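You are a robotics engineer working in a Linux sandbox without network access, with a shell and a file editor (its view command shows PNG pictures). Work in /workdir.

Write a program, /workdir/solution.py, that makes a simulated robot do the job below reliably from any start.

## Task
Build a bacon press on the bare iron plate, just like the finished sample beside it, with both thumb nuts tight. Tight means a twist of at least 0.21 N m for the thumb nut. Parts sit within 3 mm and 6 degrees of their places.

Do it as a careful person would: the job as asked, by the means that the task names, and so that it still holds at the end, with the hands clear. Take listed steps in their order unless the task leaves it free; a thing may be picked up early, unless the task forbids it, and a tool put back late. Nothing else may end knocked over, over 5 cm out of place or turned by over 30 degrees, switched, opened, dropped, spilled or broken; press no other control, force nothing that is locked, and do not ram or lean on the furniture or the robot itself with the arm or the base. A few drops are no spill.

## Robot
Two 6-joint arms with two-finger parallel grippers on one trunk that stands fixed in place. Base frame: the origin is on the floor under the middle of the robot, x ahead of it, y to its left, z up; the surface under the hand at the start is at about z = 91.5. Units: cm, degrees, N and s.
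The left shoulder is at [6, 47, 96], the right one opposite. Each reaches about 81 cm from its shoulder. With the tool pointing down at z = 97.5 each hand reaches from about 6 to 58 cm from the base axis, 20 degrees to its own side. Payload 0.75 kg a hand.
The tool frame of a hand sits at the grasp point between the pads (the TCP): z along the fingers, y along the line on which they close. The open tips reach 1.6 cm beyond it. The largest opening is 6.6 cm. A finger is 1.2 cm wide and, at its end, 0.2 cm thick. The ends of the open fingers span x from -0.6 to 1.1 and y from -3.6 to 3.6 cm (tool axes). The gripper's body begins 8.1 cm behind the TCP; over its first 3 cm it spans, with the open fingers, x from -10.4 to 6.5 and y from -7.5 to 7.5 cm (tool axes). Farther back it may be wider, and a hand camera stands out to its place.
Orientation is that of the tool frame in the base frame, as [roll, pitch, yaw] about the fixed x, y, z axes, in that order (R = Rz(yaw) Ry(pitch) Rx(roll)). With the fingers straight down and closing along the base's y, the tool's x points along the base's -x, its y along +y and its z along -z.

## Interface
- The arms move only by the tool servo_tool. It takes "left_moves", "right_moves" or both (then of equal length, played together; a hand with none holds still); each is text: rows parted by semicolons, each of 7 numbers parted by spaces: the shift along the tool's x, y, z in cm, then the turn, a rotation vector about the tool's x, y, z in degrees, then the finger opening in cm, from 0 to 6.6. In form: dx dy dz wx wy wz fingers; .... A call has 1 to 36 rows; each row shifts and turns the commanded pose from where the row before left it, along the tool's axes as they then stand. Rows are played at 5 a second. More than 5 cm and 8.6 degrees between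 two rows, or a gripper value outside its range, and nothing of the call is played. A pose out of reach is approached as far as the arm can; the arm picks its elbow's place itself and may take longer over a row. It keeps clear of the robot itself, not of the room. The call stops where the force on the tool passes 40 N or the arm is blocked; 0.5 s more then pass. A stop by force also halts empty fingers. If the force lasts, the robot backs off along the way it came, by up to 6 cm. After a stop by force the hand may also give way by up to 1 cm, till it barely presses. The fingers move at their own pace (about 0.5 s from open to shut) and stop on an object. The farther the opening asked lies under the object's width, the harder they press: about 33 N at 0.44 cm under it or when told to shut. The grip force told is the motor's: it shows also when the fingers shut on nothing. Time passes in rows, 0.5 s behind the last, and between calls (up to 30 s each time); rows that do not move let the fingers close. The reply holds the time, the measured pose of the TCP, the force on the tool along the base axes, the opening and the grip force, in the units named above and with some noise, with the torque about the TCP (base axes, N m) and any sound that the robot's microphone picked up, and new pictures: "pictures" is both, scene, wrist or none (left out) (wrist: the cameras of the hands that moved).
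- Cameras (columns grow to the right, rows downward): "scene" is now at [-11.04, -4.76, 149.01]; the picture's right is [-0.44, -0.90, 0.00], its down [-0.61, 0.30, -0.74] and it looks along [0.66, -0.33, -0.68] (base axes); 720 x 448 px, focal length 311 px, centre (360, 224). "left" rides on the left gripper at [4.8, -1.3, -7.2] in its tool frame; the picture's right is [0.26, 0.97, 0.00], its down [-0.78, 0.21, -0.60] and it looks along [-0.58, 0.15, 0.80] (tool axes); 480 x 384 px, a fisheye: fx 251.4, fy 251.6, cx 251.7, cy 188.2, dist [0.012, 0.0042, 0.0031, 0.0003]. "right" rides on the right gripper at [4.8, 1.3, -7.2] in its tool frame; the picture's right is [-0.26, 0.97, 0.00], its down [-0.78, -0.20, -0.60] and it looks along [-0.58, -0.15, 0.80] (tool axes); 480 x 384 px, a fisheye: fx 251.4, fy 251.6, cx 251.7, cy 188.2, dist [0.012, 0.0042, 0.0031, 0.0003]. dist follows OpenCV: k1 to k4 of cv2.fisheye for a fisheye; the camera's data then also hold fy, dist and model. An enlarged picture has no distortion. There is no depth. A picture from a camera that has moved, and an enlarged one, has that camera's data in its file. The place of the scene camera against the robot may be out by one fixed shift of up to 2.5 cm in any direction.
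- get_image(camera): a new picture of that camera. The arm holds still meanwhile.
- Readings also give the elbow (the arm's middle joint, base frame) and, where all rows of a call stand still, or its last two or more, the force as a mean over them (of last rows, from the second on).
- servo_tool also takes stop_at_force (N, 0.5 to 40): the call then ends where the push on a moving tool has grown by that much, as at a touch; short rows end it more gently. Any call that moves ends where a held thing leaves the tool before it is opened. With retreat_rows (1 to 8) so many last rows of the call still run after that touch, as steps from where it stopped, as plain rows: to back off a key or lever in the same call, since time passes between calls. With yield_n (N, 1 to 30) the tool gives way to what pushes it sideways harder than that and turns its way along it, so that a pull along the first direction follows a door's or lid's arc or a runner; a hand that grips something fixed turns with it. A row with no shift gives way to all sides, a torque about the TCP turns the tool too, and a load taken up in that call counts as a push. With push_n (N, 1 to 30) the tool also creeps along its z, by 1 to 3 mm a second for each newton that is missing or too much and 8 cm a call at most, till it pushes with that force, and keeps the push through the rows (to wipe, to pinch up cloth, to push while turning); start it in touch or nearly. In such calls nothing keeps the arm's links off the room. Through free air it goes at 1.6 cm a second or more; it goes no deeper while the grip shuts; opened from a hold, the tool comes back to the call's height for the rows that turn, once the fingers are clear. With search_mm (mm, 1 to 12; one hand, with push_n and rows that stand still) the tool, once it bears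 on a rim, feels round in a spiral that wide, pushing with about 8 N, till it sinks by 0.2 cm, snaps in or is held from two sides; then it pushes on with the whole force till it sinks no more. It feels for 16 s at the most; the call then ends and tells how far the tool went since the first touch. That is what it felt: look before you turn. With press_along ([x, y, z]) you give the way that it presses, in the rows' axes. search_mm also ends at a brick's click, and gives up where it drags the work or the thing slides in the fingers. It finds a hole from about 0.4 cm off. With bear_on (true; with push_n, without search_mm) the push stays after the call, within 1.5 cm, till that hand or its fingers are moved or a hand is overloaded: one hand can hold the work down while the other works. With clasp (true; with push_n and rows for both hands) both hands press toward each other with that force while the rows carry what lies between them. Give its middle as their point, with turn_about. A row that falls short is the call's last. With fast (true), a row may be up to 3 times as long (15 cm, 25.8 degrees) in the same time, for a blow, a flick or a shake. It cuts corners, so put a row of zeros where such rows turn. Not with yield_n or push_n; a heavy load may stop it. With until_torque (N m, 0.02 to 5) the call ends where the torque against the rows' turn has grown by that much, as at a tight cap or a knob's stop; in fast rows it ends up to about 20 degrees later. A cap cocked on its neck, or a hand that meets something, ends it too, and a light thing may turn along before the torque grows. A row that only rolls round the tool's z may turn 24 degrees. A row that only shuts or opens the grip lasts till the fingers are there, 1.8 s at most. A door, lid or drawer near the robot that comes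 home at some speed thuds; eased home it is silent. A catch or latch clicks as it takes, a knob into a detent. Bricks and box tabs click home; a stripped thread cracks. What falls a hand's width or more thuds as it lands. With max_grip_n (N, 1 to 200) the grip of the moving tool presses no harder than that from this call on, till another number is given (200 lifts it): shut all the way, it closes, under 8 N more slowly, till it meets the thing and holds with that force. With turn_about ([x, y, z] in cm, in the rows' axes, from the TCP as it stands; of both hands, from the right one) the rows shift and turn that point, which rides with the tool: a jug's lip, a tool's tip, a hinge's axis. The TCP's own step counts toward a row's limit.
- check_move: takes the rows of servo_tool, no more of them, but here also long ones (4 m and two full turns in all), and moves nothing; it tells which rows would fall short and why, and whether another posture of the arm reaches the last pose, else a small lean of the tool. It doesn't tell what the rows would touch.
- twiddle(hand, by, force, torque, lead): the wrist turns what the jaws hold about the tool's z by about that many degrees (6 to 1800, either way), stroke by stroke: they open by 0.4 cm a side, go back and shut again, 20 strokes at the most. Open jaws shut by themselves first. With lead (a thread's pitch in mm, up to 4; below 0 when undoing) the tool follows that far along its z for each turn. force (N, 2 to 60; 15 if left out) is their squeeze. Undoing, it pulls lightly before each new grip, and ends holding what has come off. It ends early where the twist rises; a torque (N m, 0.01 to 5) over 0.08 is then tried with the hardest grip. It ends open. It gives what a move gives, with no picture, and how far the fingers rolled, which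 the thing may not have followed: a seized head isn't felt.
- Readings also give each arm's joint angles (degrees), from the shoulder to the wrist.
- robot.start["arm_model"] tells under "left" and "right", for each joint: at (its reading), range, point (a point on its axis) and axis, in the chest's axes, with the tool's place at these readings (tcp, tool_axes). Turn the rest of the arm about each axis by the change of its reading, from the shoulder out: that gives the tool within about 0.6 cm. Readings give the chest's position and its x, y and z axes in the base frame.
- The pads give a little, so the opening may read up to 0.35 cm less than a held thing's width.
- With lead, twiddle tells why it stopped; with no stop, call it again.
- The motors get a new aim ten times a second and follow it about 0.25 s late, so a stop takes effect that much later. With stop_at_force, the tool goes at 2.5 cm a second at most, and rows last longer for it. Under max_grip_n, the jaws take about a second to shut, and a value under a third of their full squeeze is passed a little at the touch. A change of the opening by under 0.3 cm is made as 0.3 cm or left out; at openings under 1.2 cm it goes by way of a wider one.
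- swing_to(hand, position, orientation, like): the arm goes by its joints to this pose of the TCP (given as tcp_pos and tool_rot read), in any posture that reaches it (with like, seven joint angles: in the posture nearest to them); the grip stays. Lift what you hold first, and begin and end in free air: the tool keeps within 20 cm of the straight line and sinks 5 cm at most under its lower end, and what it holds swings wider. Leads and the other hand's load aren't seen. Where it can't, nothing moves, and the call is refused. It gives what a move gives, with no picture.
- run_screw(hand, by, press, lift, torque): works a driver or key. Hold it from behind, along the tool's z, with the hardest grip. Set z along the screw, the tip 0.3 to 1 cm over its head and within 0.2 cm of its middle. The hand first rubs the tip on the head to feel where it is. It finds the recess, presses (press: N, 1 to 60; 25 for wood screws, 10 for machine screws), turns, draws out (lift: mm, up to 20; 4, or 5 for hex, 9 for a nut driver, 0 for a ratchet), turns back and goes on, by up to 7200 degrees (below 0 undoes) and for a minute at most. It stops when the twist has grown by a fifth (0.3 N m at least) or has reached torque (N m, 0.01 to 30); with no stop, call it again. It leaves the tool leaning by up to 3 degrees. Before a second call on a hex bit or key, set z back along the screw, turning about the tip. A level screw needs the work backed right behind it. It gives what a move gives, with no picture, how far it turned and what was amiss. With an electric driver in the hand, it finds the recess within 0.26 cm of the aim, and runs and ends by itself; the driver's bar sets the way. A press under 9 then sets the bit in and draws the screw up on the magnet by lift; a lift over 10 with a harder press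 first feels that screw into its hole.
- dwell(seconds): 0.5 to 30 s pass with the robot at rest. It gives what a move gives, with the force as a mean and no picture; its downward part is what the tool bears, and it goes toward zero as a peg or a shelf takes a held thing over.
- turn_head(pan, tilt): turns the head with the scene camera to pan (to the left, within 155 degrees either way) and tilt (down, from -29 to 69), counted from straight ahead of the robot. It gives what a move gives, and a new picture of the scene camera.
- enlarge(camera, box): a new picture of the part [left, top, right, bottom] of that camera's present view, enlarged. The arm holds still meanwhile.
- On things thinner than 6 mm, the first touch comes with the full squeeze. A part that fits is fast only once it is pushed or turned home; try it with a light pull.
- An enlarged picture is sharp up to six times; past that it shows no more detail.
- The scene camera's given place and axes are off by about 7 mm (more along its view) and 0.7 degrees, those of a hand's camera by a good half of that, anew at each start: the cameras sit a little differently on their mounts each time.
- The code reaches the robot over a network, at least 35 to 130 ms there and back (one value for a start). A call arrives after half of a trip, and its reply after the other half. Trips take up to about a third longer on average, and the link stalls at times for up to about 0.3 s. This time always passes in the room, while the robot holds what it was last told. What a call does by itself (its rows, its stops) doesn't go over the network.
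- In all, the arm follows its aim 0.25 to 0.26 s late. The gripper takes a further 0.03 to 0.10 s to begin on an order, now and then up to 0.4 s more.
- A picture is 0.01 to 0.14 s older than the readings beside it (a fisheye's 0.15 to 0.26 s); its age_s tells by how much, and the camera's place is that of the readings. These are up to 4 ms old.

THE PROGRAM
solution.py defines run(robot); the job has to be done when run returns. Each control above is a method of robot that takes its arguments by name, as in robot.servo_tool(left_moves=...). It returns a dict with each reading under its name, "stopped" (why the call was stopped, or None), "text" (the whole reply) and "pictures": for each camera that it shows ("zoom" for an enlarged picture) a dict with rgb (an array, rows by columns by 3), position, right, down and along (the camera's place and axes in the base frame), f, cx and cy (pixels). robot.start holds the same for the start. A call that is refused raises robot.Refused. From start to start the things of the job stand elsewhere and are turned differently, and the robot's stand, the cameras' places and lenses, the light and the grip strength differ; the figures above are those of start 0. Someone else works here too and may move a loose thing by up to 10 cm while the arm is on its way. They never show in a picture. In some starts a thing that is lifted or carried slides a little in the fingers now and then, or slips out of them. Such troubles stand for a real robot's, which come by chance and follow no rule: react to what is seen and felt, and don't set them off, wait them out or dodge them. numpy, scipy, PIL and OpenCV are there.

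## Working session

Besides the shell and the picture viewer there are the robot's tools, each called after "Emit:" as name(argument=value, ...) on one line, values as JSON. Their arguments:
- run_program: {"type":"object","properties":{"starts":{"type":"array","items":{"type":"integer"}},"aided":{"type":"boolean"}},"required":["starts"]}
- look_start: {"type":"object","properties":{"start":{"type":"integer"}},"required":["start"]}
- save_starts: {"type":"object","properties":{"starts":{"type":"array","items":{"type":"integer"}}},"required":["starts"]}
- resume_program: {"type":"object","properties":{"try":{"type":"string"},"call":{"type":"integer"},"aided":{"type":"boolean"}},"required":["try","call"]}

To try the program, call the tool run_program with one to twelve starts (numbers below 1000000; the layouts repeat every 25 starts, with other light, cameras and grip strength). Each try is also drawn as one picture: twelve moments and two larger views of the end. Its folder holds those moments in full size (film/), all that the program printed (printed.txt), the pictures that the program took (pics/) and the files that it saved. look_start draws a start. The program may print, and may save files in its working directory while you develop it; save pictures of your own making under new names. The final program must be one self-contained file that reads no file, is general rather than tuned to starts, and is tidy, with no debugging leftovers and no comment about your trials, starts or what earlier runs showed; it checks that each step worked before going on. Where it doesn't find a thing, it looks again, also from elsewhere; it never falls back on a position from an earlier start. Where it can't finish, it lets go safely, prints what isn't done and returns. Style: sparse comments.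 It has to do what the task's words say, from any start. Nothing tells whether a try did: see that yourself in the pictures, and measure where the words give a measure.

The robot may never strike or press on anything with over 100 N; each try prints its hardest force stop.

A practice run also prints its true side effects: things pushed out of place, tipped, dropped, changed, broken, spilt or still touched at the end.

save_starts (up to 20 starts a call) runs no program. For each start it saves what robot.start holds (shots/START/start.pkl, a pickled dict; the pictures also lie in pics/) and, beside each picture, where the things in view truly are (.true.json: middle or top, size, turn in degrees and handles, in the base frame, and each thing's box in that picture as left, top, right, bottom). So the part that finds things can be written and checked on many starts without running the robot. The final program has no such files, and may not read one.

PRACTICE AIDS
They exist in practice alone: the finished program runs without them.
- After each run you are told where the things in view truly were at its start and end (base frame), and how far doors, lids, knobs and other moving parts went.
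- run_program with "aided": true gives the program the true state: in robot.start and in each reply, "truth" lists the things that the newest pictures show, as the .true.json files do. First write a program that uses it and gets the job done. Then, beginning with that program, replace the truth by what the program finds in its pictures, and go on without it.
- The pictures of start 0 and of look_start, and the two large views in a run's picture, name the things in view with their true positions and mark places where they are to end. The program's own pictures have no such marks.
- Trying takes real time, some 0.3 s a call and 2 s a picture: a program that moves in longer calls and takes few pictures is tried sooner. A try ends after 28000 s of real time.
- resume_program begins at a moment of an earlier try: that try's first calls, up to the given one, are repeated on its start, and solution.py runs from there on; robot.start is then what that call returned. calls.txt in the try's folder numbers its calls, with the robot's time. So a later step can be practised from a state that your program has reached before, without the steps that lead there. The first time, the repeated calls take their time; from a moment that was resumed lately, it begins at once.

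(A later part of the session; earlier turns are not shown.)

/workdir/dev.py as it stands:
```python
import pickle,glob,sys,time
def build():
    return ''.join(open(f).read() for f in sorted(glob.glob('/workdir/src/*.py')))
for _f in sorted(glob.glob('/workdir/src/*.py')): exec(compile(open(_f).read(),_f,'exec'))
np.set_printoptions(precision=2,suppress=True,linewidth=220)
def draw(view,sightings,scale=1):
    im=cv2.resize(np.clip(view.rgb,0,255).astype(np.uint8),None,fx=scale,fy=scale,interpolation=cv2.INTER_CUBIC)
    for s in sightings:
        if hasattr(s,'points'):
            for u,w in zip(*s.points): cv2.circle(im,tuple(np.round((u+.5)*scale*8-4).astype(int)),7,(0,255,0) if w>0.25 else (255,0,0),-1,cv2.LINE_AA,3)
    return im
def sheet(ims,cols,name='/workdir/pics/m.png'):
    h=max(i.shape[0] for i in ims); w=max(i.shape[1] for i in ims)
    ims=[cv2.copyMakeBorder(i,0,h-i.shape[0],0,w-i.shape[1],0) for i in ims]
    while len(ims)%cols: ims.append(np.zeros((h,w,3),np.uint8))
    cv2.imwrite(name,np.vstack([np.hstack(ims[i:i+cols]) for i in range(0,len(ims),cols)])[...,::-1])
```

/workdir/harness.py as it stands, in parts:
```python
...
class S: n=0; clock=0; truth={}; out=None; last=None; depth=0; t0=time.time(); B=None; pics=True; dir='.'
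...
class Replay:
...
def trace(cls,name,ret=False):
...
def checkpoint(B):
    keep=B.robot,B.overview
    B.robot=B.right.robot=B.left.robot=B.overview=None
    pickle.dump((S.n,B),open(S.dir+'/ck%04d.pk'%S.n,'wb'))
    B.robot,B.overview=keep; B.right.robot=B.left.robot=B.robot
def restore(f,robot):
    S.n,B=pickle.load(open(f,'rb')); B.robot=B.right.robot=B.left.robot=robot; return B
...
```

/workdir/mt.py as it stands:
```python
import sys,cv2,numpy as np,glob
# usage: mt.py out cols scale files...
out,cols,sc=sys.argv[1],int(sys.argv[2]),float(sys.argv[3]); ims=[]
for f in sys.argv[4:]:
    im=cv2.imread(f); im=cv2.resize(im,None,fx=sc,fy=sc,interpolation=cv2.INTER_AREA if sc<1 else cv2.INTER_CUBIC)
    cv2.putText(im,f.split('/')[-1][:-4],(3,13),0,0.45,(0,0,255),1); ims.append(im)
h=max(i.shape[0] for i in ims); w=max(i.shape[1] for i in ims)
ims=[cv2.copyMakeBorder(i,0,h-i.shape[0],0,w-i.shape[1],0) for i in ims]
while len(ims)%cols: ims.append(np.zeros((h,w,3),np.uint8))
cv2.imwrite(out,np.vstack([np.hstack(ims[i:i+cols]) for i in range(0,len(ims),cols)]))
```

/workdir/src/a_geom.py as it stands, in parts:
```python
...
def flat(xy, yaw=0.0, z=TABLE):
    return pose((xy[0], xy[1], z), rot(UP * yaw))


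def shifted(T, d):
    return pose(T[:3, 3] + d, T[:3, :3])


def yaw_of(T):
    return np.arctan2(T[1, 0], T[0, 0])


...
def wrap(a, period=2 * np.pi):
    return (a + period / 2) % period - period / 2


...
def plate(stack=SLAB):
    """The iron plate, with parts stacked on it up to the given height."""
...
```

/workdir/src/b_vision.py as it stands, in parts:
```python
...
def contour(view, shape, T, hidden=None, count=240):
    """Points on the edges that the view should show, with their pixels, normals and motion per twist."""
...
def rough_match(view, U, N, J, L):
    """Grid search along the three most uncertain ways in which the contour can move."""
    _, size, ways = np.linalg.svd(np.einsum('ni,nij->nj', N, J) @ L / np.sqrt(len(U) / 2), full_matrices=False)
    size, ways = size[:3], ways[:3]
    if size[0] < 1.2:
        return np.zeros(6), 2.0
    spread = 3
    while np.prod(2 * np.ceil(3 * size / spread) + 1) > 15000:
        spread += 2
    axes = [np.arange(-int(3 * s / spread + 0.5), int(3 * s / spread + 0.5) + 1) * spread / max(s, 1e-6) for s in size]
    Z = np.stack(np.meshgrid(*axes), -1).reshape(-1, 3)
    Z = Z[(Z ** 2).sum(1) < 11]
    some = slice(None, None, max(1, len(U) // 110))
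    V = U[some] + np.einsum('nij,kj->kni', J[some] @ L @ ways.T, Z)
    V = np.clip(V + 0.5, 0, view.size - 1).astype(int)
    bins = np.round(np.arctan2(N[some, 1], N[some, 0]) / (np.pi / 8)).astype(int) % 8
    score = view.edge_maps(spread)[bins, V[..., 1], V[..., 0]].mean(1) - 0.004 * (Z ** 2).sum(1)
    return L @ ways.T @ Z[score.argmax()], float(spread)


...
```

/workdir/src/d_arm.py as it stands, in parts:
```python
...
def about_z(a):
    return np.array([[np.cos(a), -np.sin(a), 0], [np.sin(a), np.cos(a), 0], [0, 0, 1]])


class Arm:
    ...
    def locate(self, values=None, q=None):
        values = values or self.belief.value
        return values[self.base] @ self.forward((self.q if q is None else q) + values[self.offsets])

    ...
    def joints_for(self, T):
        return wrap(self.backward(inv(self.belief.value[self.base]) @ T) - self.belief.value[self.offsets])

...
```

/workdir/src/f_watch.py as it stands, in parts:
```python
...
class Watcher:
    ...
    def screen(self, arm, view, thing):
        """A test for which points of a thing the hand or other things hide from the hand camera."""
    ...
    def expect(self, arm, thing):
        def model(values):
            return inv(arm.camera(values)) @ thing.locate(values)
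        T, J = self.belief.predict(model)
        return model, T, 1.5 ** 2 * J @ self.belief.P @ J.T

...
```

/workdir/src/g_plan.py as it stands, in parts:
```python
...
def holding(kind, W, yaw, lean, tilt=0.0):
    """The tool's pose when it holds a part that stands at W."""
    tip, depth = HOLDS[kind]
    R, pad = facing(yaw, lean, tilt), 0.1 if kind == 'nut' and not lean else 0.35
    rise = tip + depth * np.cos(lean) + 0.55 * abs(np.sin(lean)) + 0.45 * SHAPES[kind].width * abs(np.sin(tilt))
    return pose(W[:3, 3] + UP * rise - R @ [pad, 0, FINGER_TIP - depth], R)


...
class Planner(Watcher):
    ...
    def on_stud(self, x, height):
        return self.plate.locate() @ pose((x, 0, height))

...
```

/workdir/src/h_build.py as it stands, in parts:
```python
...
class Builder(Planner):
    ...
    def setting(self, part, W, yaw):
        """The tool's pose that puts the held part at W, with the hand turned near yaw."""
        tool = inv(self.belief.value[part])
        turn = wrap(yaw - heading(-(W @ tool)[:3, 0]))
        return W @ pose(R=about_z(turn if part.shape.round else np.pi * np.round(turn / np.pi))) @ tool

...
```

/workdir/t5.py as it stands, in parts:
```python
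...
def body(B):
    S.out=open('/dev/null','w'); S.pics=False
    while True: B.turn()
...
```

```bash
cd /workdir && awk '$1>=190 && $1<=250' runs/014_start0/dev.txt | cut -c1-220; echo ......; awk '$1>=364 && $1<=395' runs/014_start0/dev.txt | cut -c1-220
```

```text
 190 273.1 go r 18 [ 29.73 -47.15 119.42] miss [-0.26 -0.14  0.43] [-0.3 -0.8 -0.2 -0.  -0.   0.1] F [ 6. -0.  2.] w 6.58
 194 273.1 survey 0.6s real 492 plate[ 43.5 -25.2] sample[57.8  2.3] weight[ 39.8 -59.8] spacer[ 40.5 -39. ] spacer[ 41.9 -45.7] shield[35.3  2.6] ferrule[ 60.8 -34.9] ferrule[ 52.2 -45. ] grip[ 54.4 -51.9] nut[ 34.1 -25
 194 273.1   offsets [ 0.65  0.78 -1.38 -2.52  0.09 -3.62] [-1.15  0.37 -0.55  3.72 -0.52  0.11] scene [0.07 2.49 2.19] plate true [ 42.7 -24.9  96.9] err [ 0.77 -0.33  0.05] yaw -0.6 tilt 0/0.0
 194 273.1 plan_mount weight[ 39.8 -59.8] -> (2.55,weight[ 39.8 -59.8],(0.36,right,-1.57,0.00,0.00),1.47) 0.0s
 194 273.1 take weight[ 39.8 -59.8] (0.36,right,-1.57,0.00,0.00)
 195 279.1  go r 19 [ 39.89 -60.15  96.76] miss [0.05 0.02 0.01] [ 0.1  0.1 -0.1 -0.1  0.  -0.1] F [ 0. -0.  7.] w 6.58
 196 279.1  see weight OK 0.74 0.80 sd [0.49 0.5  0.2 ] d [ 0.06  0.12 -0.02] [ 0.1 -0.1  0.4] true [ 39.5 -59.4  92.1] err [ 0.41 -0.47 -0.  ] yaw -0.7 tilt 0/0.0
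 197 280.6  go r 2 [ 39.92 -60.17  94.32] miss [0.01 0.05 0.07] [ 0.1 -0.1  0.   0.  -0.  -0.2] F [ 1. -1.  6.] w 6.58
 198 280.6  see weight OK 0.72 0.77 sd [0.08 0.07 0.11] d [ 0.01  0.01 -0.02] [-0.  0.  0.] true [ 39.5 -59.4  92.1] err [ 0.41 -0.47 -0.  ] yaw -0.7 tilt 0/0.0
 199 282.2  go r 3 [ 40.   -60.06  93.32] miss [ 0.08  0.16 -0.03] [ 0.3  0.1  0.   0.  -0.1 -0.1] F [ 1. -1.  6.] w 6.58
 200 283.2  go r 1 [ 39.95 -60.15  93.33] miss [ 0.03  0.07 -0.02] [ 0.1  0.   0.  -0.  -0.  -0. ] F [-5.  2. -1.] w 6.58
 201 284.7  grip 0.0 w 5.17 33.0 moved [ 0.01  0.   -0.01]
 202 286.1  go r 3 [ 39.92 -60.19  95.42] miss [-0.04 -0.04 -0.89] [-0.1  1.4 -0.  -0.   0.1 -0.1] F [  1.   0. -15.] w 5.17
 203 286.1  see weight OK 0.86 0.65 sd [0.15 0.15 0.35] d [0.01 0.04 0.03] [-0.2  0.3 -0.3] true [ 39.3 -59.5  94.2] err [ 0.41 -0.45  0.05] yaw -0.8 tilt 2/1.8
 203 286.1 mount weight[ 39.7 -59.9] 0 1.20 1.47
 203 286.1  thread weight[ 39.7 -59.9] 0 1.47
 204 294.0   go r 34 [ 48.33 -25.27 105.18] miss [-0.19  0.16 -0.31] [ 0.4  0.   0.6 -0.3 -0.1  0.6] F [24. 11.  1.] w 5.17
 205 294.0   see weight OK 0.78 0.64 sd [0.09 0.09 0.31] d [-0.    0.01  0.02] [ 0.8  0.4 -0.2] true [ 47.8 -25.1 104. ] err [ 0.46 -0.24 -0.02] yaw -0.9 tilt 0/1.3
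 206 294.0   see plate OK 0.72 0.23 sd [0.5  0.62 0.56] d [0.02 0.32 0.01] [ 0.2  0.3 -0.3] true [ 42.7 -24.9  96.9] err [ 0.69 -0.25  0.05] yaw -0.8 tilt 0/0.0
 207 296.1   go r 4 [ 43.43 -24.81 105.38] miss [ 0.    0.08 -0.1 ] [ 0.2  0.1  0.1 -0.3 -0.2  0.5] F [18. 10.  0.] w 5.17
 208 296.1   see plate FAIL 0.86 0.14 sd [0.15 0.14 0.26] d [0. 0. 0.] [0. 0. 0.] true [ 42.7 -24.9  96.9] err [ 0.69 -0.25  0.05] yaw -0.8 tilt 0/0.0
 209 297.4   go r 1 [ 43.37 -24.86 104.98] miss [-0.06  0.03  0.  ] [ 0.2 -0.2  0.2 -0.3 -0.2 -0. ] F [18. 11. -0.] w 5.17
 210 298.6   go r 2 [ 43.38 -24.94 104.64] miss [-0.04 -0.05  0.06] [-0.1 -0.1  0.   0.1  0.1 -0. ] F [16. 11. -0.] w 5.17
 211 299.6   go r 1 [ 43.42 -24.87 104.5 ] miss [-0.01  0.02 -0.08] [ 0.  -0.1  0.3  0.  -0.3 -0.1] F [12.  5. -5.] w 5.17
 212 301.4   go r 5 [ 43.49 -24.92 103.42] miss [ 0.06 -0.02 -0.05] [ 0.   0.1 -0.1 -0.2  0.1  0.3] F [ 3.  1. -1.] w 5.17
 213 305.2  go r 15 [ 43.46 -24.89  94.84] miss [ 0.03 -0.    0.26] [ 0.  -0.2 -0.2 -0.1  0.2 -0.2] F [1. 1. 0.] w 5.17
 213 305.2  let_go right T[0.  0.  1.2] [0.08 0.08 0.1  0.02 0.02 0.02] plate[ 43.4 -25.1]
 214 306.2   grip 6.6 w 6.58 0.1 moved [-0.01  0.01 -0.02]
 215 307.6  go r 3 [ 43.47 -24.84  98.57] miss [0.01 0.04 0.74] [ 0.  -0.8 -0.2  0.   0.1  0.2] F [ 1. -0. -8.] w 6.58
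 216 307.6  see weight OK 0.83 0.68 sd [0.35 0.41 0.63] d [0.28 0.   0.27] [ 0.6 -0.8  0.7] true [ 42.6 -24.8  93.3] err [ 0.75 -0.28  0.02] yaw -0.3 tilt 0/0.9
 217 309.6  go r 5 [ 43.49 -24.99 105.35] miss [ 0.04 -0.16  0.05] [-0.2 -0.3  0.4  0.  -0.3  0.1] F [-10.  -5.  -7.] w 6.58
 218 313.4 go r 15 [ 29.82 -47.31 119.29] miss [-0.17 -0.3   0.3 ] [-1.  -0.5 -0.2  0.4 -0.1 -0.8] F [10. -1.  7.] w 6.58
 222 313.4 survey 0.6s real 561 plate[ 43.5 -25.2] sample[57.8  2.3] spacer[ 40.5 -38.9] spacer[ 41.9 -45.7] shield[35.3  2.6] ferrule[ 60.8 -34.9] ferrule[ 52.2 -45. ] grip[ 54.4 -51.9] nut[ 34.1 -25. ] nut[34.4 -9.6]
 222 313.4   offsets [ 0.36  0.8  -1.02 -2.51 -0.14 -3.61] [-1.15  0.37 -0.55  3.72 -0.52  0.1 ] scene [0.05 2.51 2.2 ] plate true [ 42.7 -24.9  96.9] err [ 0.78 -0.32  0.05] yaw -0.5 tilt 0/0.0
 222 313.4 plan_mount spacer[ 40.5 -38.9] -> (0.55,spacer[ 40.5 -38.9],(0.55,right,-1.60,0.00,0.00),0.43) 0.2s
 222 313.4 plan_mount spacer[ 41.9 -45.7] -> (0.00,spacer[ 41.9 -45.7],(0.00,right,0.04,0.00,-0.00),0.43) 0.1s
 222 313.4 take spacer[ 41.9 -45.7] (0.00,right,0.04,0.00,-0.00)
 223 318.3  go r 11 [ 42.53 -45.8  100.31] miss [ 0.27 -0.08  0.41] [ 0.   0.  -0.8 -0.4  0.3  0.1] F [ 2. -1.  5.] w 3.48
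 224 318.3  see spacer OK 0.60 1.00 sd [0.45 0.4  0.23] d [ 0.01 -0.23 -0.01] [-0.1  0.1 -0. ] true [ 41.5 -45.4  93.2] err [ 0.45 -0.46 -0.  ] tilt 0/0.0
 225 320.3  go r 4 [ 42.4  -45.57  95.46] miss [0.1  0.28 0.26] [ 0.4 -0.1 -0.4  0.1  0.2  0.1] F [-1. -0.  4.] w 3.48
 226 320.3  see spacer OK 0.68 1.00 sd [0.11 0.09 0.2 ] d [ 0.03  0.01 -0.02] [-0.   0.1  0.1] true [ 41.5 -45.4  93.2] err [ 0.48 -0.46 -0.  ] tilt 0/0.0
 227 322.0  go r 3 [ 42.28 -45.75  94.46] miss [-0.04  0.1   0.16] [ 0.2 -0.3  0.1 -0.   0.  -0.1] F [1. 0. 5.] w 3.48
 228 323.0  grip 0.0 w 1.78 32.8 moved [-0.   -0.   -0.05]
 229 324.6  go r 4 [ 42.13 -45.79  97.2 ] miss [-0.16 -0.04 -0.21] [-0.1  0.1  0.2  0.1  0.1  0. ] F [ 1. -1. -8.] w 1.78
 230 324.6  see spacer OK 0.75 0.68 sd [0.15 0.15 0.35] d [ 0.03  0.05 -0.  ] [ 0.1  0.2 -0. ] true [ 41.3 -45.3  96. ] err [ 0.56 -0.44 -0.04] tilt 0/0.7
 230 324.6 mount spacer[ 41.8 -45.7] -4.75 2.40 0.43
 230 324.6  thread spacer[ 41.8 -45.7] -4.75 0.43
 231 327.7   go r 10 [ 44.38 -32.52 107.25] miss [-0.17  0.1   0.64] [ 0.4 -0.7 -0.3 -0.4  0.3  0.3] F [11.  4.  5.] w 1.78
 232 327.7   see spacer OK 0.70 0.67 sd [0.12 0.09 0.35] d [ 0.01  0.   -0.02] [ 0.   0.1 -0.1] true [ 43.6 -32.1 106. ] err [ 0.57 -0.42  0.  ] tilt 1/0.7
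 233 327.7   see plate OK 0.76 0.87 sd [0.34 0.45 0.22] d [-0.02  0.11 -0.08] [ 0.1  0.1 -0.5] true [ 42.7 -24.9  96.9] err [ 0.71 -0.32  0.05] yaw -1.0 tilt 0/0.0
 234 329.5   go r 2 [ 43.09 -30.04 106.48] miss [-0.09 -0.16 -0.15] [-0.  -0.3  0.7 -0.3 -0.4 -0.1] F [ 3. -0.  5.] w 1.78
 235 329.5   see plate OK 0.76 0.62 sd [0.12 0.11 0.16] d [-0.01 -0.   -0.02] [ 0.1  0.  -0.1] true [ 42.7 -24.9  96.9] err [ 0.72 -0.32  0.05] yaw -1.0 tilt 0/0.0
 236 330.7   go r 1 [ 43.23 -29.98 106.07] miss [ 0.04 -0.1  -0.06] [-0.1  0.1  0.  -0.1  0.   0.1] F [2. 0. 5.] w 1.78
 237 331.7   go r 1 [ 43.19 -29.9  105.62] miss [ 0.   -0.03 -0.11] [-0.  -0.1  0.4 -0.  -0.4 -0.1] F [5. 1. 5.] w 1.78
 238 333.3   go r 4 [ 43.18 -29.85 104.63] miss [-0.01  0.03 -0.  ] [ 0.1  0.  -0.1 -0.1  0.1 -0.1] F [15.  6.  5.] w 1.78
 239 336.7  go r 13 [ 43.17 -29.92  97.06] miss [-0.01 -0.04  0.13] [ 0.  -0.2  0.1 -0.1 -0.   0.3] F [1. 0. 5.] w 1.78
 239 336.7  let_go right T[-4.75  0.    2.4 ] [0.08 0.08 0.1  0.02 0.02 0.02] plate[ 43.4 -25.2]
 240 337.7   grip 3.5 w 3.5 0.1 moved [ 0.01 -0.03 -0.05]
 241 339.1  go r 3 [ 43.09 -29.97  99.87] miss [-0.09 -0.02 -0.13] [ 0.   0.1  0.2 -0.   0.1  0.2] F [ 1. -0. -8.] w 3.5
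 242 339.1  see spacer OK 0.70 0.78 sd [0.17 0.17 0.21] d [ 0.03 -0.04  0.05] [ 0. -0.  0.] true [ 42.3 -29.6  95.6] err [ 0.66 -0.32  0.02] tilt 0/0.1
 243 341.0  go r 4 [ 43.25 -29.88 105.16] miss [ 0.1   0.04 -0.14] [ 0.   0.1  0.1 -0.1 -0.4  0.2] F [-1. -0. -7.] w 3.5
 244 343.8 go r 10 [ 30.24 -47.12 119.14] miss [ 0.25 -0.11  0.15] [-0.5  0.6 -0.8  0.3  0.2 -0.6] F [10.  0.  7.] w 3.5
 248 343.8 survey 0.6s real 631 plate[ 43.5 -25.3] sample[57.8  2.2] spacer[ 40.5 -39. ] shield[35.3  2.6] ferrule[ 60.8 -34.9] ferrule[ 52.2 -45. ] grip[ 54.4 -51.9] nut[ 34.1 -25. ] nut[34.4 -9.6]
 248 343.8   offsets [ 0.36  0.59 -0.82 -2.32 -0.48 -3.55] [-1.15  0.38 -0.57  3.72 -0.51  0.11] scene [0.03 2.51 2.22] plate true [ 42.7 -24.9  96.9] err [ 0.84 -0.36  0.05] yaw -0.6 tilt 0/0.0
 248 343.8 plan_mount spacer[ 40.5 -39. ] -> (0.55,spacer[ 40.5 -39. ],(0.55,right,-1.60,0.00,0.00),0.61) 0.2s
 248 343.8 take spacer[ 40.5 -39. ] (0.55,right,-1.60,0.00,0.00)
 249 349.9  go r 19 [ 40.37 -39.21 100.09] miss [-0.12  0.1   0.19] [ 0.3 -0.2 -0.2 -0.2  0.4  0.2] F [ 2. -0.  5.] w 3.5
 250 349.9  see spacer OK 0.64 1.00 sd [0.39 0.36 0.19] d [ 0.1  -0.05  0.02] [ 0. -0. -0.] true [ 40.  -38.7  93.2] err [ 0.56 -0.29 -0.  ] tilt 0/0.0
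......
 364 486.6 go r 12 [ 30.24 -47.13 118.98] miss [ 0.25 -0.12 -0.01] [-0.7  0.4 -0.3  0.5 -0.2 -0.8] F [10.  1.  8.] w 3.65
 368 486.6 survey 0.5s real 920 plate[ 43.5 -25.3] sample[57.8  2.2] grip[ 54.3 -51.9] nut[ 34.  -25.1] nut[34.4 -9.6]
 368 486.6   offsets [ 0.43  0.51 -0.83 -2.51 -0.36 -3.67] [-1.18  0.39 -0.58  3.72 -0.5   0.12] scene [0.03 2.54 2.25] plate true [ 42.7 -24.8  96.9] err [ 0.81 -0.47  0.05] yaw -0.6 tilt 0/0.0
 368 486.6 plan_mount grip[ 54.3 -51.9] -> (0.43,grip[ 54.3 -51.9],(0.15,right,0.39,0.00,-0.00),1.47) 0.0s
 368 486.6 take grip[ 54.3 -51.9] (0.15,right,0.39,0.00,-0.00)
 369 491.6  go r 14 [ 54.84 -51.63  97.73] miss [ 0.22  0.12 -0.02] [ 0.1  0.7 -1.1  0.1  0.7  0. ] F [21. -3.  4.] w 4.36
 370 491.6  see grip OK 0.82 0.85 sd [0.36 0.45 0.23] d [-0.08  0.08 -0.12] [0.1 0.1 0.2] true [ 53.7 -51.2  92.5] err [ 0.53 -0.66 -0.  ] yaw -0.3 tilt 0/0.0
 371 493.3  go r 3 [ 54.58 -51.57  94.45] miss [ 0.03  0.15 -0.  ] [ 0.1 -0.   0.1  0.1 -0.1  0.2] F [ 3. -1.  6.] w 4.36
 372 493.3  see grip OK 0.76 0.84 sd [0.08 0.08 0.13] d [ 0.02  0.01 -0.03] [ 0.1 -0.   0.1] true [ 53.7 -51.2  92.5] err [ 0.54 -0.67 -0.  ] yaw -0.3 tilt 0/0.0
 373 494.9  go r 3 [ 54.59 -51.64  93.39] miss [ 0.03  0.09 -0.17] [ 0.1  0.2  0.1  0.  -0.2  0.1] F [ 5. -0.  5.] w 4.36
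 374 496.3  grip 0.0 w 2.68 32.8 moved [-0.02 -0.02 -0.03]
 375 497.7  go r 3 [ 54.51 -51.77  96.41] miss [-0.05 -0.12  0.05] [-0.2  0.  -0.2  0.1  0.3 -0. ] F [-0.  1. -8.] w 2.68
 376 497.7  see grip OK 0.84 0.65 sd [0.15 0.15 0.34] d [-0.03  0.03  0.05] [0.4 0.1 0.2] true [ 53.6 -51.2  95.6] err [ 0.57 -0.67  0.02] yaw -0.3 tilt 0/0.6
 376 497.7 mount grip[ 54.2 -51.9] 0 7.70 1.47
 376 497.7  thread grip[ 54.2 -51.9] 0 1.47
 377 502.0   go r 16 [ 48.42 -25.4  105.53] miss [-0.12 -0.03 -0.03] [ 0.2 -0.5  0.9 -0.4 -0.6  0.3] F [20.  9.  8.] w 2.68
 378 502.0   see grip OK 0.77 0.64 sd [0.09 0.09 0.31] d [-0.02  0.03  0.04] [ 0.7  0.5 -0.1] true [ 47.6 -25.2 104.6] err [ 0.8  -0.44  0.16] yaw -0.9 tilt 1/0.7
 379 502.0   see plate FAIL 0.85 0.17 sd [0.32 0.4  0.14] d [0. 0. 0.] [0. 0. 0.] true [ 42.7 -24.8  96.9] err [ 0.81 -0.47  0.05] yaw -0.6 tilt 0/0.0
 380 502.0   see plate FAIL 0.83 0.17 sd [0.91 0.93 0.42] d [0. 0. 0.] [0. 0. 0.] true [ 42.7 -24.8  96.9] err [ 0.81 -0.47  0.05] yaw -0.6 tilt 0/0.0
 380 502.0 PRINT Setback: the plate is not where it was.
 380 502.0 recover
 381 503.8  go r 1 [ 48.51 -25.41 106.77] miss [ 0.05 -0.17  0.07] [-0.2 -0.1  0.1 -0.1 -0.  -0.4] F [-15.  -7.  -8.] w 2.68
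 382 507.5 go r 15 [ 30.1  -47.24 119.05] miss [ 0.11 -0.23  0.06] [-0.6  0.2 -0.3  0.1  0.  -0.8] F [11.  0.  8.] w 2.68
 386 507.5 survey 0.4s real 959 plate[ 43.5 -25.3] sample[57.8  2.2] nut[ 34.  -25.1] nut[34.4 -9.6]
 386 507.5   offsets [ 0.47  0.34 -0.85 -2.69 -0.37 -3.55] [-1.18  0.39 -0.58  3.72 -0.5   0.12] scene [0.02 2.55 2.26] plate true [ 42.7 -24.8  96.9] err [ 0.81 -0.47  0.05] yaw -0.6 tilt 0/0.0
 386 507.5 put_down right T[ 42.  -48.   91.5] 0.00
 387 512.3  go r 12 [ 42.42 -48.06  96.11] miss [ 0.01 -0.05  0.11] [-0.2 -0.1 -0.1  0.2  0.2 -0.2] F [1. 0. 5.] w 2.68
 388 512.3  see grip OK 0.85 0.65 sd [0.05 0.04 0.09] d [ 0.01 -0.01 -0.01] [-0.2 -0.2  0.1] true [ 41.3 -47.5  95.2] err [ 0.75 -0.57  0.12] yaw -1.0 tilt 1/0.2
 389 514.0  go r 3 [ 42.48 -48.05  93.8 ] miss [ 0.08 -0.03  0.02] [-0.1  0.1 -0.1  0.  -0.   0. ] F [1. 0. 6.] w 2.68
 390 515.4  go r 3 [ 42.46 -48.05  93.41] miss [ 0.05 -0.04  0.27] [-0.  -0.3 -0.2 -0.1  0.2  0.3] F [ 3. -2. 14.] w 2.68
 390 515.4  let_go right T[ 42.06 -48.04  91.5 ] [0.3  0.3  0.   0.   0.   0.05]
 391 516.3   grip 4.4 w 4.31 0.0 moved [-0.02 -0.34 -0.  ]
 392 517.7  go r 3 [ 42.38 -48.3   97.65] miss [ 0.02 -0.02  0.05] [-0.   0.  -0.1 -0.   0.1  0. ] F [ 0. -0. -7.] w 4.4
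 393 517.7  see grip OK 0.82 0.85 sd [0.64 0.64 0.42] d [-0.01 -0.05  0.05] [ 0.1 -0.2  0.1] true [ 41.3 -47.5  92.5] err [ 0.69 -0.59  0.  ] yaw -0.1 tilt 0/0.0
 394 520.8 go r 10 [ 30.13 -47.11 118.96] miss [ 0.14 -0.1  -0.03] [-0.3  0.3 -0.2  0.1  0.   0.1] F [ 0.  1. -7.] w 4.4
```

```bash
cd /workdir && python mt.py pics/m.png 3 1 runs/014_start0/s0206_plate.jpg runs/014_start0/s0208_plate.jpg runs/014_start0/s0379_plate.jpg runs/014_start0/s0233_plate.jpg runs/014_start0/s0235_plate.jpg runs/014_start0/s03[45]?_plate.jpg; grep -n "see plate" runs/014_start0/dev.txt | cut -c1-200
```

```text
8:   9   8.8  see plate FAIL 0.86 0.12 sd [0.41 0.85 0.71] d [0. 0. 0.] [0. 0. 0.] true [ 43.5 -14.9  96.9] err [ 1.44 -0.09  0.05] yaw 0.2 tilt 0/0.0
14:  11  11.9  see plate OK 0.79 0.64 sd [0.41 0.65 0.26] d [-0.05  0.05  0.07] [-0.5  0.  -0.7] true [ 43.5 -14.9  96.9] err [1.34 0.25 0.05] yaw -0.4 tilt 0/0.0
23:  13  15.4  see plate FAIL 0.90 0.18 sd [0.23 0.22 0.23] d [0. 0. 0.] [0. 0. 0.] true [ 43.5 -14.9  96.9] err [1.42 0.26 0.05] yaw -0.3 tilt 0/0.0
83:  62  87.4   see plate OK 0.82 0.65 sd [0.36 0.45 0.22] d [-0.06  0.14  0.03] [-0.1  0.  -0.3] true [ 43.5 -14.9  96.9] err [ 1.   -0.34  0.05] yaw -0.5 tilt 0/0.0
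85:  64  89.6   see plate OK 0.67 0.62 sd [0.13 0.13 0.17] d [0.02 0.02 0.05] [-0.1  0.  -0. ] true [ 43.5 -14.9  96.9] err [ 0.98 -0.32  0.05] yaw -0.6 tilt 0/0.0
104:  79 110.5  see plate OK 0.79 0.55 sd [0.32 0.54 0.3 ] d [-0.22 -0.16 -0.11] [-0.2 -0.2  0.1] true [ 42.7 -24.9  96.9] err [ 1.01 -0.57  0.05] yaw -0.6 tilt 0/0.0
181: 145 207.1   see plate FAIL 0.81 0.20 sd [0.47 0.6  0.56] d [0. 0. 0.] [0. 0. 0.] true [ 42.7 -24.9  96.9] err [ 0.74 -0.32  0.05] yaw -0.6 tilt 0/0.0
182: 146 207.1   see plate FAIL 0.81 0.20 sd [0.97 1.03 0.68] d [0. 0. 0.] [0. 0. 0.] true [ 42.7 -24.9  96.9] err [ 0.74 -0.32  0.05] yaw -0.6 tilt 0/0.0
215: 175 249.9   see plate FAIL 0.83 0.20 sd [0.49 0.62 0.56] d [0. 0. 0.] [0. 0. 0.] true [ 42.7 -24.9  96.9] err [ 0.76 -0.33  0.05] yaw -0.6 tilt 0/0.0
216: 176 249.9   see plate FAIL 0.79 0.20 sd [0.98 1.04 0.69] d [0. 0. 0.] [0. 0. 0.] true [ 42.7 -24.9  96.9] err [ 0.76 -0.33  0.05] yaw -0.6 tilt 0/0.0
250: 206 294.0   see plate OK 0.72 0.23 sd [0.5  0.62 0.56] d [0.02 0.32 0.01] [ 0.2  0.3 -0.3] true [ 42.7 -24.9  96.9] err [ 0.69 -0.25  0.05] yaw -0.8 tilt 0/0.0
252: 208 296.1   see plate FAIL 0.86 0.14 sd [0.15 0.14 0.26] d [0. 0. 0.] [0. 0. 0.] true [ 42.7 -24.9  96.9] err [ 0.69 -0.25  0.05] yaw -0.8 tilt 0/0.0
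281: 233 327.7   see plate OK 0.76 0.87 sd [0.34 0.45 0.22] d [-0.02  0.11 -0.08] [ 0.1  0.1 -0.5] true [ 42.7 -24.9  96.9] err [ 0.71 -0.32  0.05] yaw -1.0 tilt 0/0.0
283: 235 329.5   see plate OK 0.76 0.62 sd [0.12 0.11 0.16] d [-0.01 -0.   -0.02] [ 0.1  0.  -0.1] true [ 42.7 -24.9  96.9] err [ 0.72 -0.32  0.05] yaw -1.0 tilt 0/0.0
310: 259 361.8   see plate OK 0.76 0.68 sd [0.34 0.42 0.23] d [ 0.    0.24 -0.1 ] [ 0.2  0.1 -0.2] true [ 42.7 -24.9  96.9] err [ 0.7  -0.34  0.05] yaw -0.8 tilt 0/0.0
312: 261 363.7   see plate OK 0.81 0.65 sd [0.1  0.11 0.16] d [ 0.    0.01 -0.02] [ 0.  -0.  -0.1] true [ 42.7 -24.9  96.9] err [ 0.69 -0.35  0.05] yaw -0.8 tilt 0/0.0
347: 293 403.3   see plate OK 0.81 0.20 sd [0.32 0.4  0.15] d [ 0.1   0.41 -0.02] [ 0.2  0.  -0.3] true [ 42.7 -24.8  96.9] err [ 0.57 -0.38  0.05] yaw -0.8 tilt 0/0.0
349: 295 405.3   see plate FAIL 0.90 0.15 sd [0.17 0.14 0.16] d [0. 0. 0.] [0. 0. 0.] true [ 42.7 -24.8  96.9] err [ 0.57 -0.38  0.05] yaw -0.8 tilt 0/0.0
379: 321 436.0   see plate OK 0.79 0.57 sd [0.31 0.42 0.17] d [-0.02  0.17  0.  ] [-0.1 -0.  -0.3] true [ 42.7 -24.8  96.9] err [ 0.66 -0.47  0.05] yaw -0.9 tilt 0/0.0
381: 323 437.8   see plate OK 0.85 0.46 sd [0.12 0.11 0.14] d [-0.01  0.02 -0.  ] [-0.  0.  0.] true [ 42.7 -24.8  96.9] err [ 0.65 -0.47  0.05] yaw -0.9 tilt 0/0.0
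411: 350 467.9   see plate OK 0.75 0.42 sd [0.31 0.4  0.16] d [ 0.03  0.11 -0.01] [ 0.1 -0.  -0.1] true [ 42.7 -24.8  96.9] err [ 0.75 -0.44  0.05] yaw -0.7 tilt 0/0.0
413: 352 469.7   see plate OK 0.80 0.39 sd [0.1  0.1  0.13] d [ 0.01  0.01 -0.  ] [ 0. -0. -0.] true [ 42.7 -24.8  96.9] err [ 0.76 -0.45  0.05] yaw -0.7 tilt 0/0.0
443: 379 502.0   see plate FAIL 0.85 0.17 sd [0.32 0.4  0.14] d [0. 0. 0.] [0. 0. 0.] true [ 42.7 -24.8  96.9] err [ 0.81 -0.47  0.05] yaw -0.6 tilt 0/0.0
444: 380 502.0   see plate FAIL 0.83 0.17 sd [0.91 0.93 0.42] d [0. 0. 0.] [0. 0. 0.] true [ 42.7 -24.8  96.9] err [ 0.81 -0.47  0.05] yaw -0.6 tilt 0/0.0
477: 409 535.6   see plate FAIL 0.88 0.16 sd [0.36 0.44 0.18] d [0. 0. 0.] [0. 0. 0.] true [ 42.7 -24.8  96.9] err [ 0.83 -0.47  0.05] yaw -0.6 tilt 0/0.0
478: 410 535.6   see plate FAIL 0.88 0.17 sd [0.93 0.95 0.43] d [0. 0. 0.] [0. 0. 0.] true [ 42.7 -24.8  96.9] err [ 0.83 -0.47  0.05] yaw -0.6 tilt 0/0.0
510: 438 568.3   see plate FAIL 0.90 0.16 sd [0.37 0.44 0.18] d [0. 0. 0.] [0. 0. 0.] true [ 42.7 -24.8  96.9] err [ 0.84 -0.47  0.05] yaw -0.6 tilt 0/0.0
511: 439 568.3   see plate FAIL 0.90 0.15 sd [0.93 0.95 0.43] d [0. 0. 0.] [0. 0. 0.] true [ 42.7 -24.8  96.9] err [ 0.84 -0.47  0.05] yaw -0.6 tilt 0/0.0
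543: 467 601.8   see plate FAIL 0.87 0.17 sd [0.37 0.44 0.18] d [0. 0. 0.] [0. 0. 0.] true [ 42.7 -24.8  96.9] err [ 0.85 -0.47  0.05] yaw -0.6 tilt 0/0.0
544: 468 601.8   see plate OK 0.72 0.21 sd [0.93 0.95 0.43] d [ 0.8  -0.49  0.2 ] [-0.5 -0.5 -0.8] true [ 42.7 -24.8  96.9] err [1.2  0.03 0.05] yaw -1.4 tilt 0/0.0
546: 470 604.2   see plate FAIL 0.91 0.16 sd [0.18 0.18 0.32] d [0. 0. 0.] [0. 0. 0.] true [ 42.7 -24.8  96.9] err [1.2  0.03 0.05] yaw -1.4 tilt 0/0.0
556: 480 614.0   see plate FAIL 0.84 0.17 sd [0.18 0.2  0.33] d [0. 0. 0.] [0. 0. 0.] true [ 42.7 -24.8  96.9] err [1.2  0.03 0.05] yaw -1.4 tilt 0/0.0
557: 481 614.0   see plate FAIL 0.78 0.18 sd [0.87 0.87 0.52] d [0. 0. 0.] [0. 0. 0.] true [ 42.7 -24.8  96.9] err [1.2  0.03 0.05] yaw -1.4 tilt 0/0.0
```

View /workdir/pics/m.png

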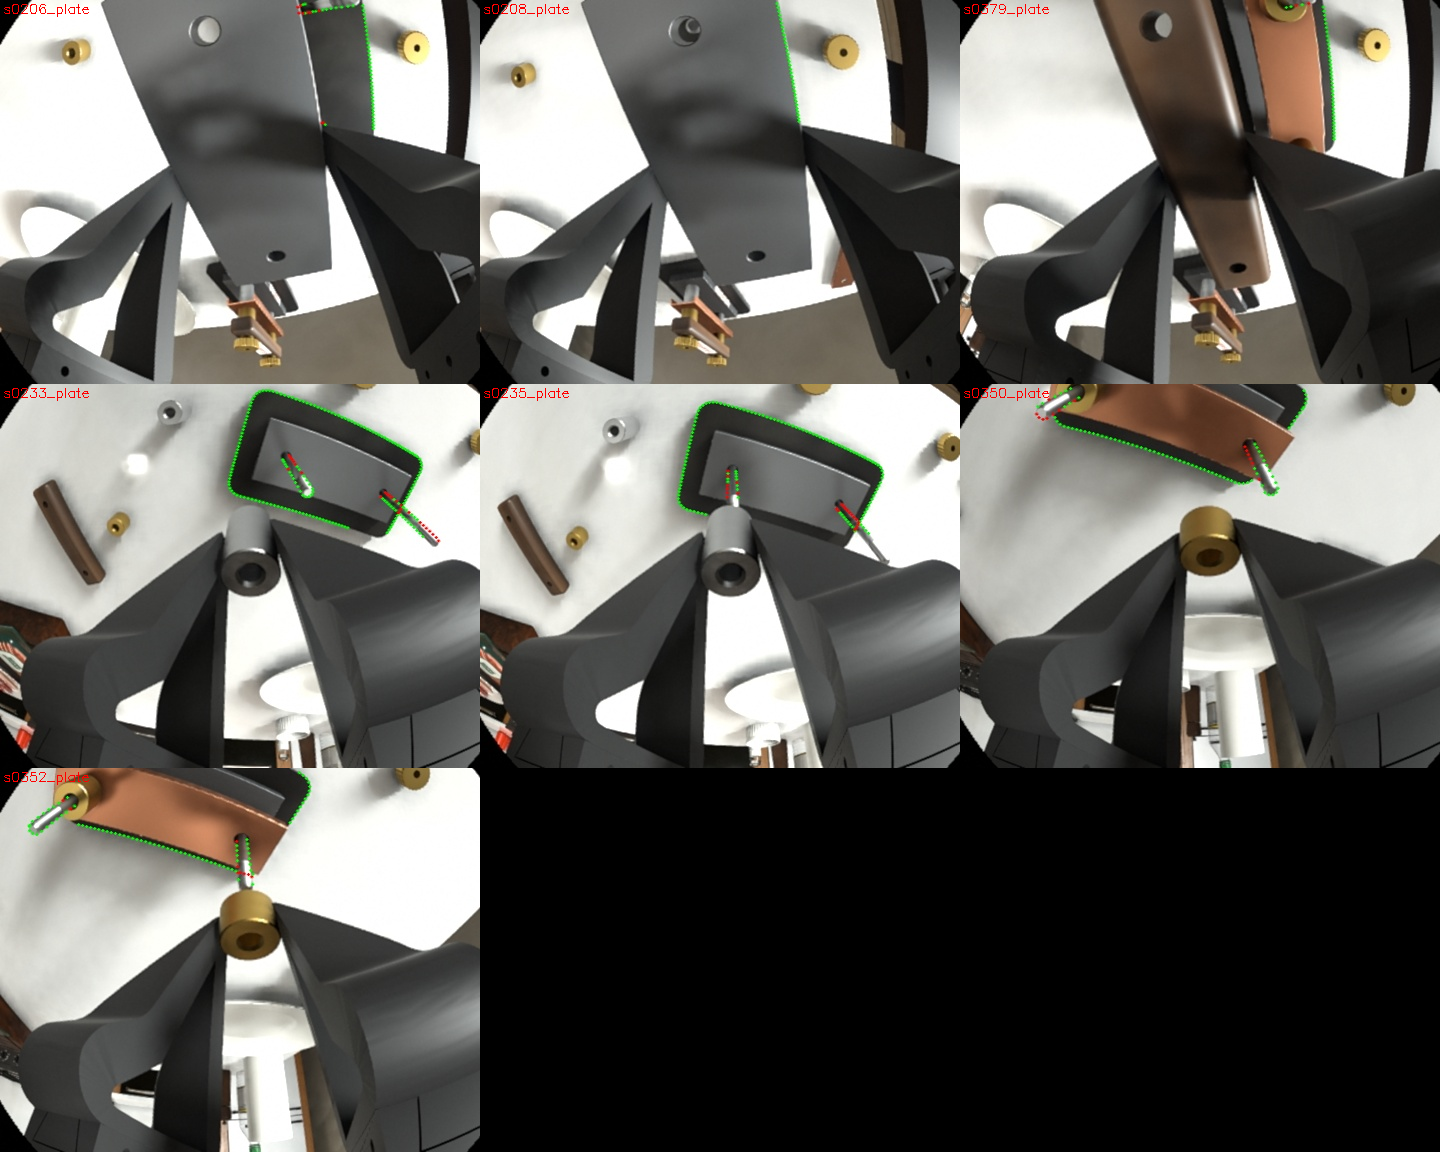

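```bash
cd /workdir && cat > t6.py <<'E'
from harness import *
S.out=open('/dev/null','w')
d='runs/014_start0'
robot=Replay(d)
for ck,kind,n in ((190,'weight',0),(273,'shield',3),(364,'grip',6),(332,'ferrule',5),(364,'nut',7)):
  for lean in (0,15,-15):
    if kind=='nut' and lean: continue
    B=restore(d+'/ck%04d.pk'%ck,robot); arm=B.right
    part=[t for t in B.things if t.kind==kind and t.carrier is None][0]
    x=STEPS[n][1]
    yaw=yaw_of(B.plate.locate())
    yaw=yaw if abs(wrap(yaw-1.47))<1 else yaw+np.pi
    T=holding(kind,flat((0,0),yaw),yaw,lean*DEG); part.put(inv(T)@flat((0,0),yaw),IN_HAND,arm); arm.held=part; arm.width=part.shape.width
    print(kind,lean,'rows dx, cols dy',list(range(-9,10,3)))
    for dx in (0,3,6,9):
        row=[]
        for dy in range(-9,10,3):
            A=B.setting(part,B.on_stud(x,HOVER),yaw); A=shifted(A,about_z(yaw)@[-dx,dy,0])
            arm.q=arm.joints_for(A)
            _,T,cov=B.expect(arm,B.plate)
            U,N,J,seen=contour(arm.lens,B.plate.shape,T,B.screen(arm,arm.lens,B.plate))
            Am=np.einsum('ni,nij->nj',N,J); H=Am.T@Am*min(1,60/max(1,len(U)))/0.42**2*0.7
            C=np.linalg.inv(H+np.diag(1/np.array([.5,.5,.3,.5*DEG,.5*DEG,1*DEG])**2))
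            v=[]
            for sx in (-STUD_X,STUD_X):
                p=np.array([sx,0,STUD_TOP]); G=np.c_[np.eye(3),-np.cross(np.eye(3),p)]
                v.append(np.sqrt(np.trace((G@C@G.T)[:2,:2])))
            row.append('%.2f/%.3f'%(seen,max(v)))
        print('  ',dx,' '.join(row))
E
python t6.py
```

```text
weight 0 rows dx, cols dy [-9, -6, -3, 0, 3, 6, 9]
   0 0.29/0.048 0.24/0.049 0.20/0.025 0.14/0.520 0.00/0.725 0.25/0.122 0.41/0.123
   3 0.34/0.056 0.30/0.057 0.20/0.027 0.13/0.222 0.00/0.725 0.32/0.030 0.39/0.086
   6 0.45/0.057 0.35/0.089 0.15/0.099 0.12/0.139 0.00/0.725 0.25/0.042 0.42/0.065
   9 0.29/0.068 0.20/0.088 0.17/0.050 0.15/0.101 0.05/0.395 0.19/0.067 0.38/0.057
weight 15 rows dx, cols dy [-9, -6, -3, 0, 3, 6, 9]
   0 0.32/0.142 0.29/0.115 0.16/0.289 0.00/0.725 0.00/0.725 0.23/0.096 0.48/0.036
   3 0.42/0.065 0.38/0.040 0.16/0.119 0.00/0.725 0.00/0.725 0.25/0.059 0.37/0.139
   6 0.38/0.115 0.35/0.096 0.13/0.161 0.00/0.725 0.00/0.725 0.23/0.072 0.34/0.147
   9 0.42/0.071 0.34/0.103 0.15/0.074 0.01/0.455 0.01/0.457 0.14/0.130 0.40/0.059
weight -15 rows dx, cols dy [-9, -6, -3, 0, 3, 6, 9]
   0 0.41/0.051 0.36/0.048 0.27/0.017 0.14/0.165 0.00/0.725 0.27/0.030 0.39/0.077
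   3 0.47/0.040 0.35/0.054 0.23/0.016 0.14/0.143 0.00/0.725 0.34/0.027 0.39/0.052
   6 0.42/0.058 0.21/0.097 0.15/0.075 0.16/0.085 0.03/0.334 0.23/0.052 0.31/0.065
   9 0.19/0.097 0.23/0.072 0.20/0.024 0.19/0.108 0.08/0.336 0.23/0.049 0.34/0.063
shield 0 rows dx, cols dy [-9, -6, -3, 0, 3, 6, 9]
   0 0.33/0.058 0.19/0.147 0.20/0.047 0.15/0.520 0.22/0.022 0.31/0.115 0.35/0.151
   3 0.39/0.038 0.27/0.063 0.25/0.048 0.16/0.145 0.18/0.029 0.28/0.107 0.33/0.089
   6 0.44/0.050 0.32/0.078 0.28/0.063 0.13/0.102 0.13/0.082 0.33/0.060 0.29/0.079
   9 0.27/0.074 0.19/0.141 0.22/0.092 0.14/0.083 0.18/0.044 0.23/0.073 0.16/0.164
shield 15 rows dx, cols dy [-9, -6, -3, 0, 3, 6, 9]
   0 0.35/0.072 0.20/0.215 0.16/0.207 0.15/0.277 0.03/0.060 0.33/0.043 0.38/0.034
   3 0.40/0.034 0.26/0.092 0.25/0.073 0.14/0.521 0.03/0.113 0.31/0.116 0.35/0.140
   6 0.41/0.044 0.27/0.085 0.24/0.088 0.14/0.155 0.00/0.725 0.34/0.038 0.32/0.132
   9 0.44/0.062 0.29/0.097 0.25/0.057 0.14/0.082 0.03/0.307 0.27/0.059 0.20/0.147
shield -15 rows dx, cols dy [-9, -6, -3, 0, 3, 6, 9]
   0 0.45/0.041 0.32/0.051 0.30/0.037 0.17/0.177 0.21/0.019 0.29/0.056 0.33/0.074
   3 0.42/0.048 0.32/0.048 0.24/0.051 0.14/0.145 0.19/0.020 0.27/0.031 0.31/0.073
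   6 0.35/0.056 0.23/0.092 0.20/0.095 0.13/0.084 0.16/0.062 0.23/0.070 0.21/0.106
   9 0.17/0.121 0.16/0.144 0.22/0.096 0.15/0.076 0.24/0.031 0.20/0.068 0.14/0.166
grip 0 rows dx, cols dy [-9, -6, -3, 0, 3, 6, 9]
   0 0.17/0.101 0.18/0.147 0.19/0.055 0.15/0.520 0.34/0.023 0.13/0.169 0.17/0.162
   3 0.23/0.045 0.26/0.074 0.25/0.054 0.19/0.144 0.31/0.022 0.15/0.157 0.18/0.138
   6 0.33/0.051 0.32/0.070 0.22/0.098 0.14/0.148 0.19/0.080 0.13/0.180 0.20/0.088
   9 0.23/0.087 0.21/0.114 0.15/0.162 0.12/0.102 0.15/0.047 0.17/0.106 0.13/0.170
grip 15 rows dx, cols dy [-9, -6, -3, 0, 3, 6, 9]
   0 0.19/0.140 0.15/0.244 0.14/0.288 0.16/0.274 0.05/0.093 0.10/0.196 0.15/0.047
   3 0.23/0.095 0.22/0.107 0.22/0.081 0.15/0.521 0.05/0.125 0.15/0.198 0.17/0.159
   6 0.25/0.051 0.25/0.090 0.24/0.087 0.16/0.150 0.02/0.223 0.16/0.189 0.19/0.149
   9 0.33/0.074 0.28/0.093 0.20/0.119 0.14/0.168 0.04/0.520 0.14/0.079 0.14/0.166
grip -15 rows dx, cols dy [-9, -6, -3, 0, 3, 6, 9]
   0 0.31/0.070 0.33/0.091 0.30/0.066 0.19/0.175 0.33/0.021 0.17/0.156 0.16/0.108
   3 0.29/0.056 0.31/0.061 0.25/0.053 0.15/0.158 0.28/0.018 0.14/0.149 0.20/0.078
   6 0.27/0.054 0.23/0.093 0.15/0.164 0.11/0.157 0.17/0.056 0.11/0.116 0.15/0.112
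   9 0.17/0.122 0.17/0.127 0.12/0.162 0.12/0.091 0.17/0.035 0.16/0.107 0.14/0.171
ferrule 0 rows dx, cols dy [-9, -6, -3, 0, 3, 6, 9]
   0 0.26/0.083 0.36/0.037 0.35/0.032 0.36/0.075 0.40/0.034 0.25/0.081 0.38/0.024
   3 0.25/0.097 0.33/0.110 0.30/0.124 0.33/0.512 0.40/0.025 0.24/0.038 0.33/0.031
   6 0.22/0.091 0.36/0.030 0.35/0.026 0.48/0.017 0.48/0.019 0.34/0.049 0.35/0.057
   9 0.35/0.047 0.45/0.039 0.46/0.031 0.56/0.045 0.55/0.024 0.35/0.037 0.35/0.045
ferrule 15 rows dx, cols dy [-9, -6, -3, 0, 3, 6, 9]
   0 0.21/0.102 0.28/0.052 0.30/0.042 0.31/0.081 0.34/0.045 0.23/0.091 0.26/0.037
   3 0.24/0.103 0.33/0.063 0.34/0.094 0.33/0.092 0.37/0.025 0.29/0.033 0.35/0.032
   6 0.28/0.050 0.36/0.024 0.35/0.026 0.42/0.020 0.41/0.021 0.25/0.043 0.33/0.043
   9 0.23/0.101 0.36/0.035 0.35/0.032 0.47/0.024 0.51/0.024 0.35/0.048 0.37/0.054
ferrule -15 rows dx, cols dy [-9, -6, -3, 0, 3, 6, 9]
   0 0.31/0.103 0.37/0.029 0.37/0.031 0.35/0.348 0.39/0.052 0.42/0.025 0.37/0.026
   3 0.24/0.090 0.33/0.098 0.38/0.073 0.46/0.021 0.45/0.033 0.36/0.050 0.29/0.087
   6 0.31/0.066 0.44/0.039 0.49/0.028 0.60/0.021 0.53/0.021 0.36/0.037 0.35/0.050
   9 0.29/0.054 0.36/0.044 0.45/0.025 0.50/0.045 0.47/0.024 0.37/0.034 0.37/0.043
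nut 0 rows dx, cols dy [-9, -6, -3, 0, 3, 6, 9]
   0 0.33/0.049 0.44/0.034 0.42/0.034 0.46/0.050 0.50/0.038 0.34/0.040 0.34/0.045
   3 0.26/0.081 0.33/0.077 0.31/0.092 0.40/0.049 0.40/0.044 0.34/0.051 0.26/0.074
   6 0.20/0.114 0.28/0.086 0.26/0.098 0.42/0.030 0.46/0.029 0.33/0.049 0.28/0.072
   9 0.16/0.135 0.23/0.103 0.22/0.051 0.30/0.043 0.33/0.076 0.22/0.065 0.23/0.064
```

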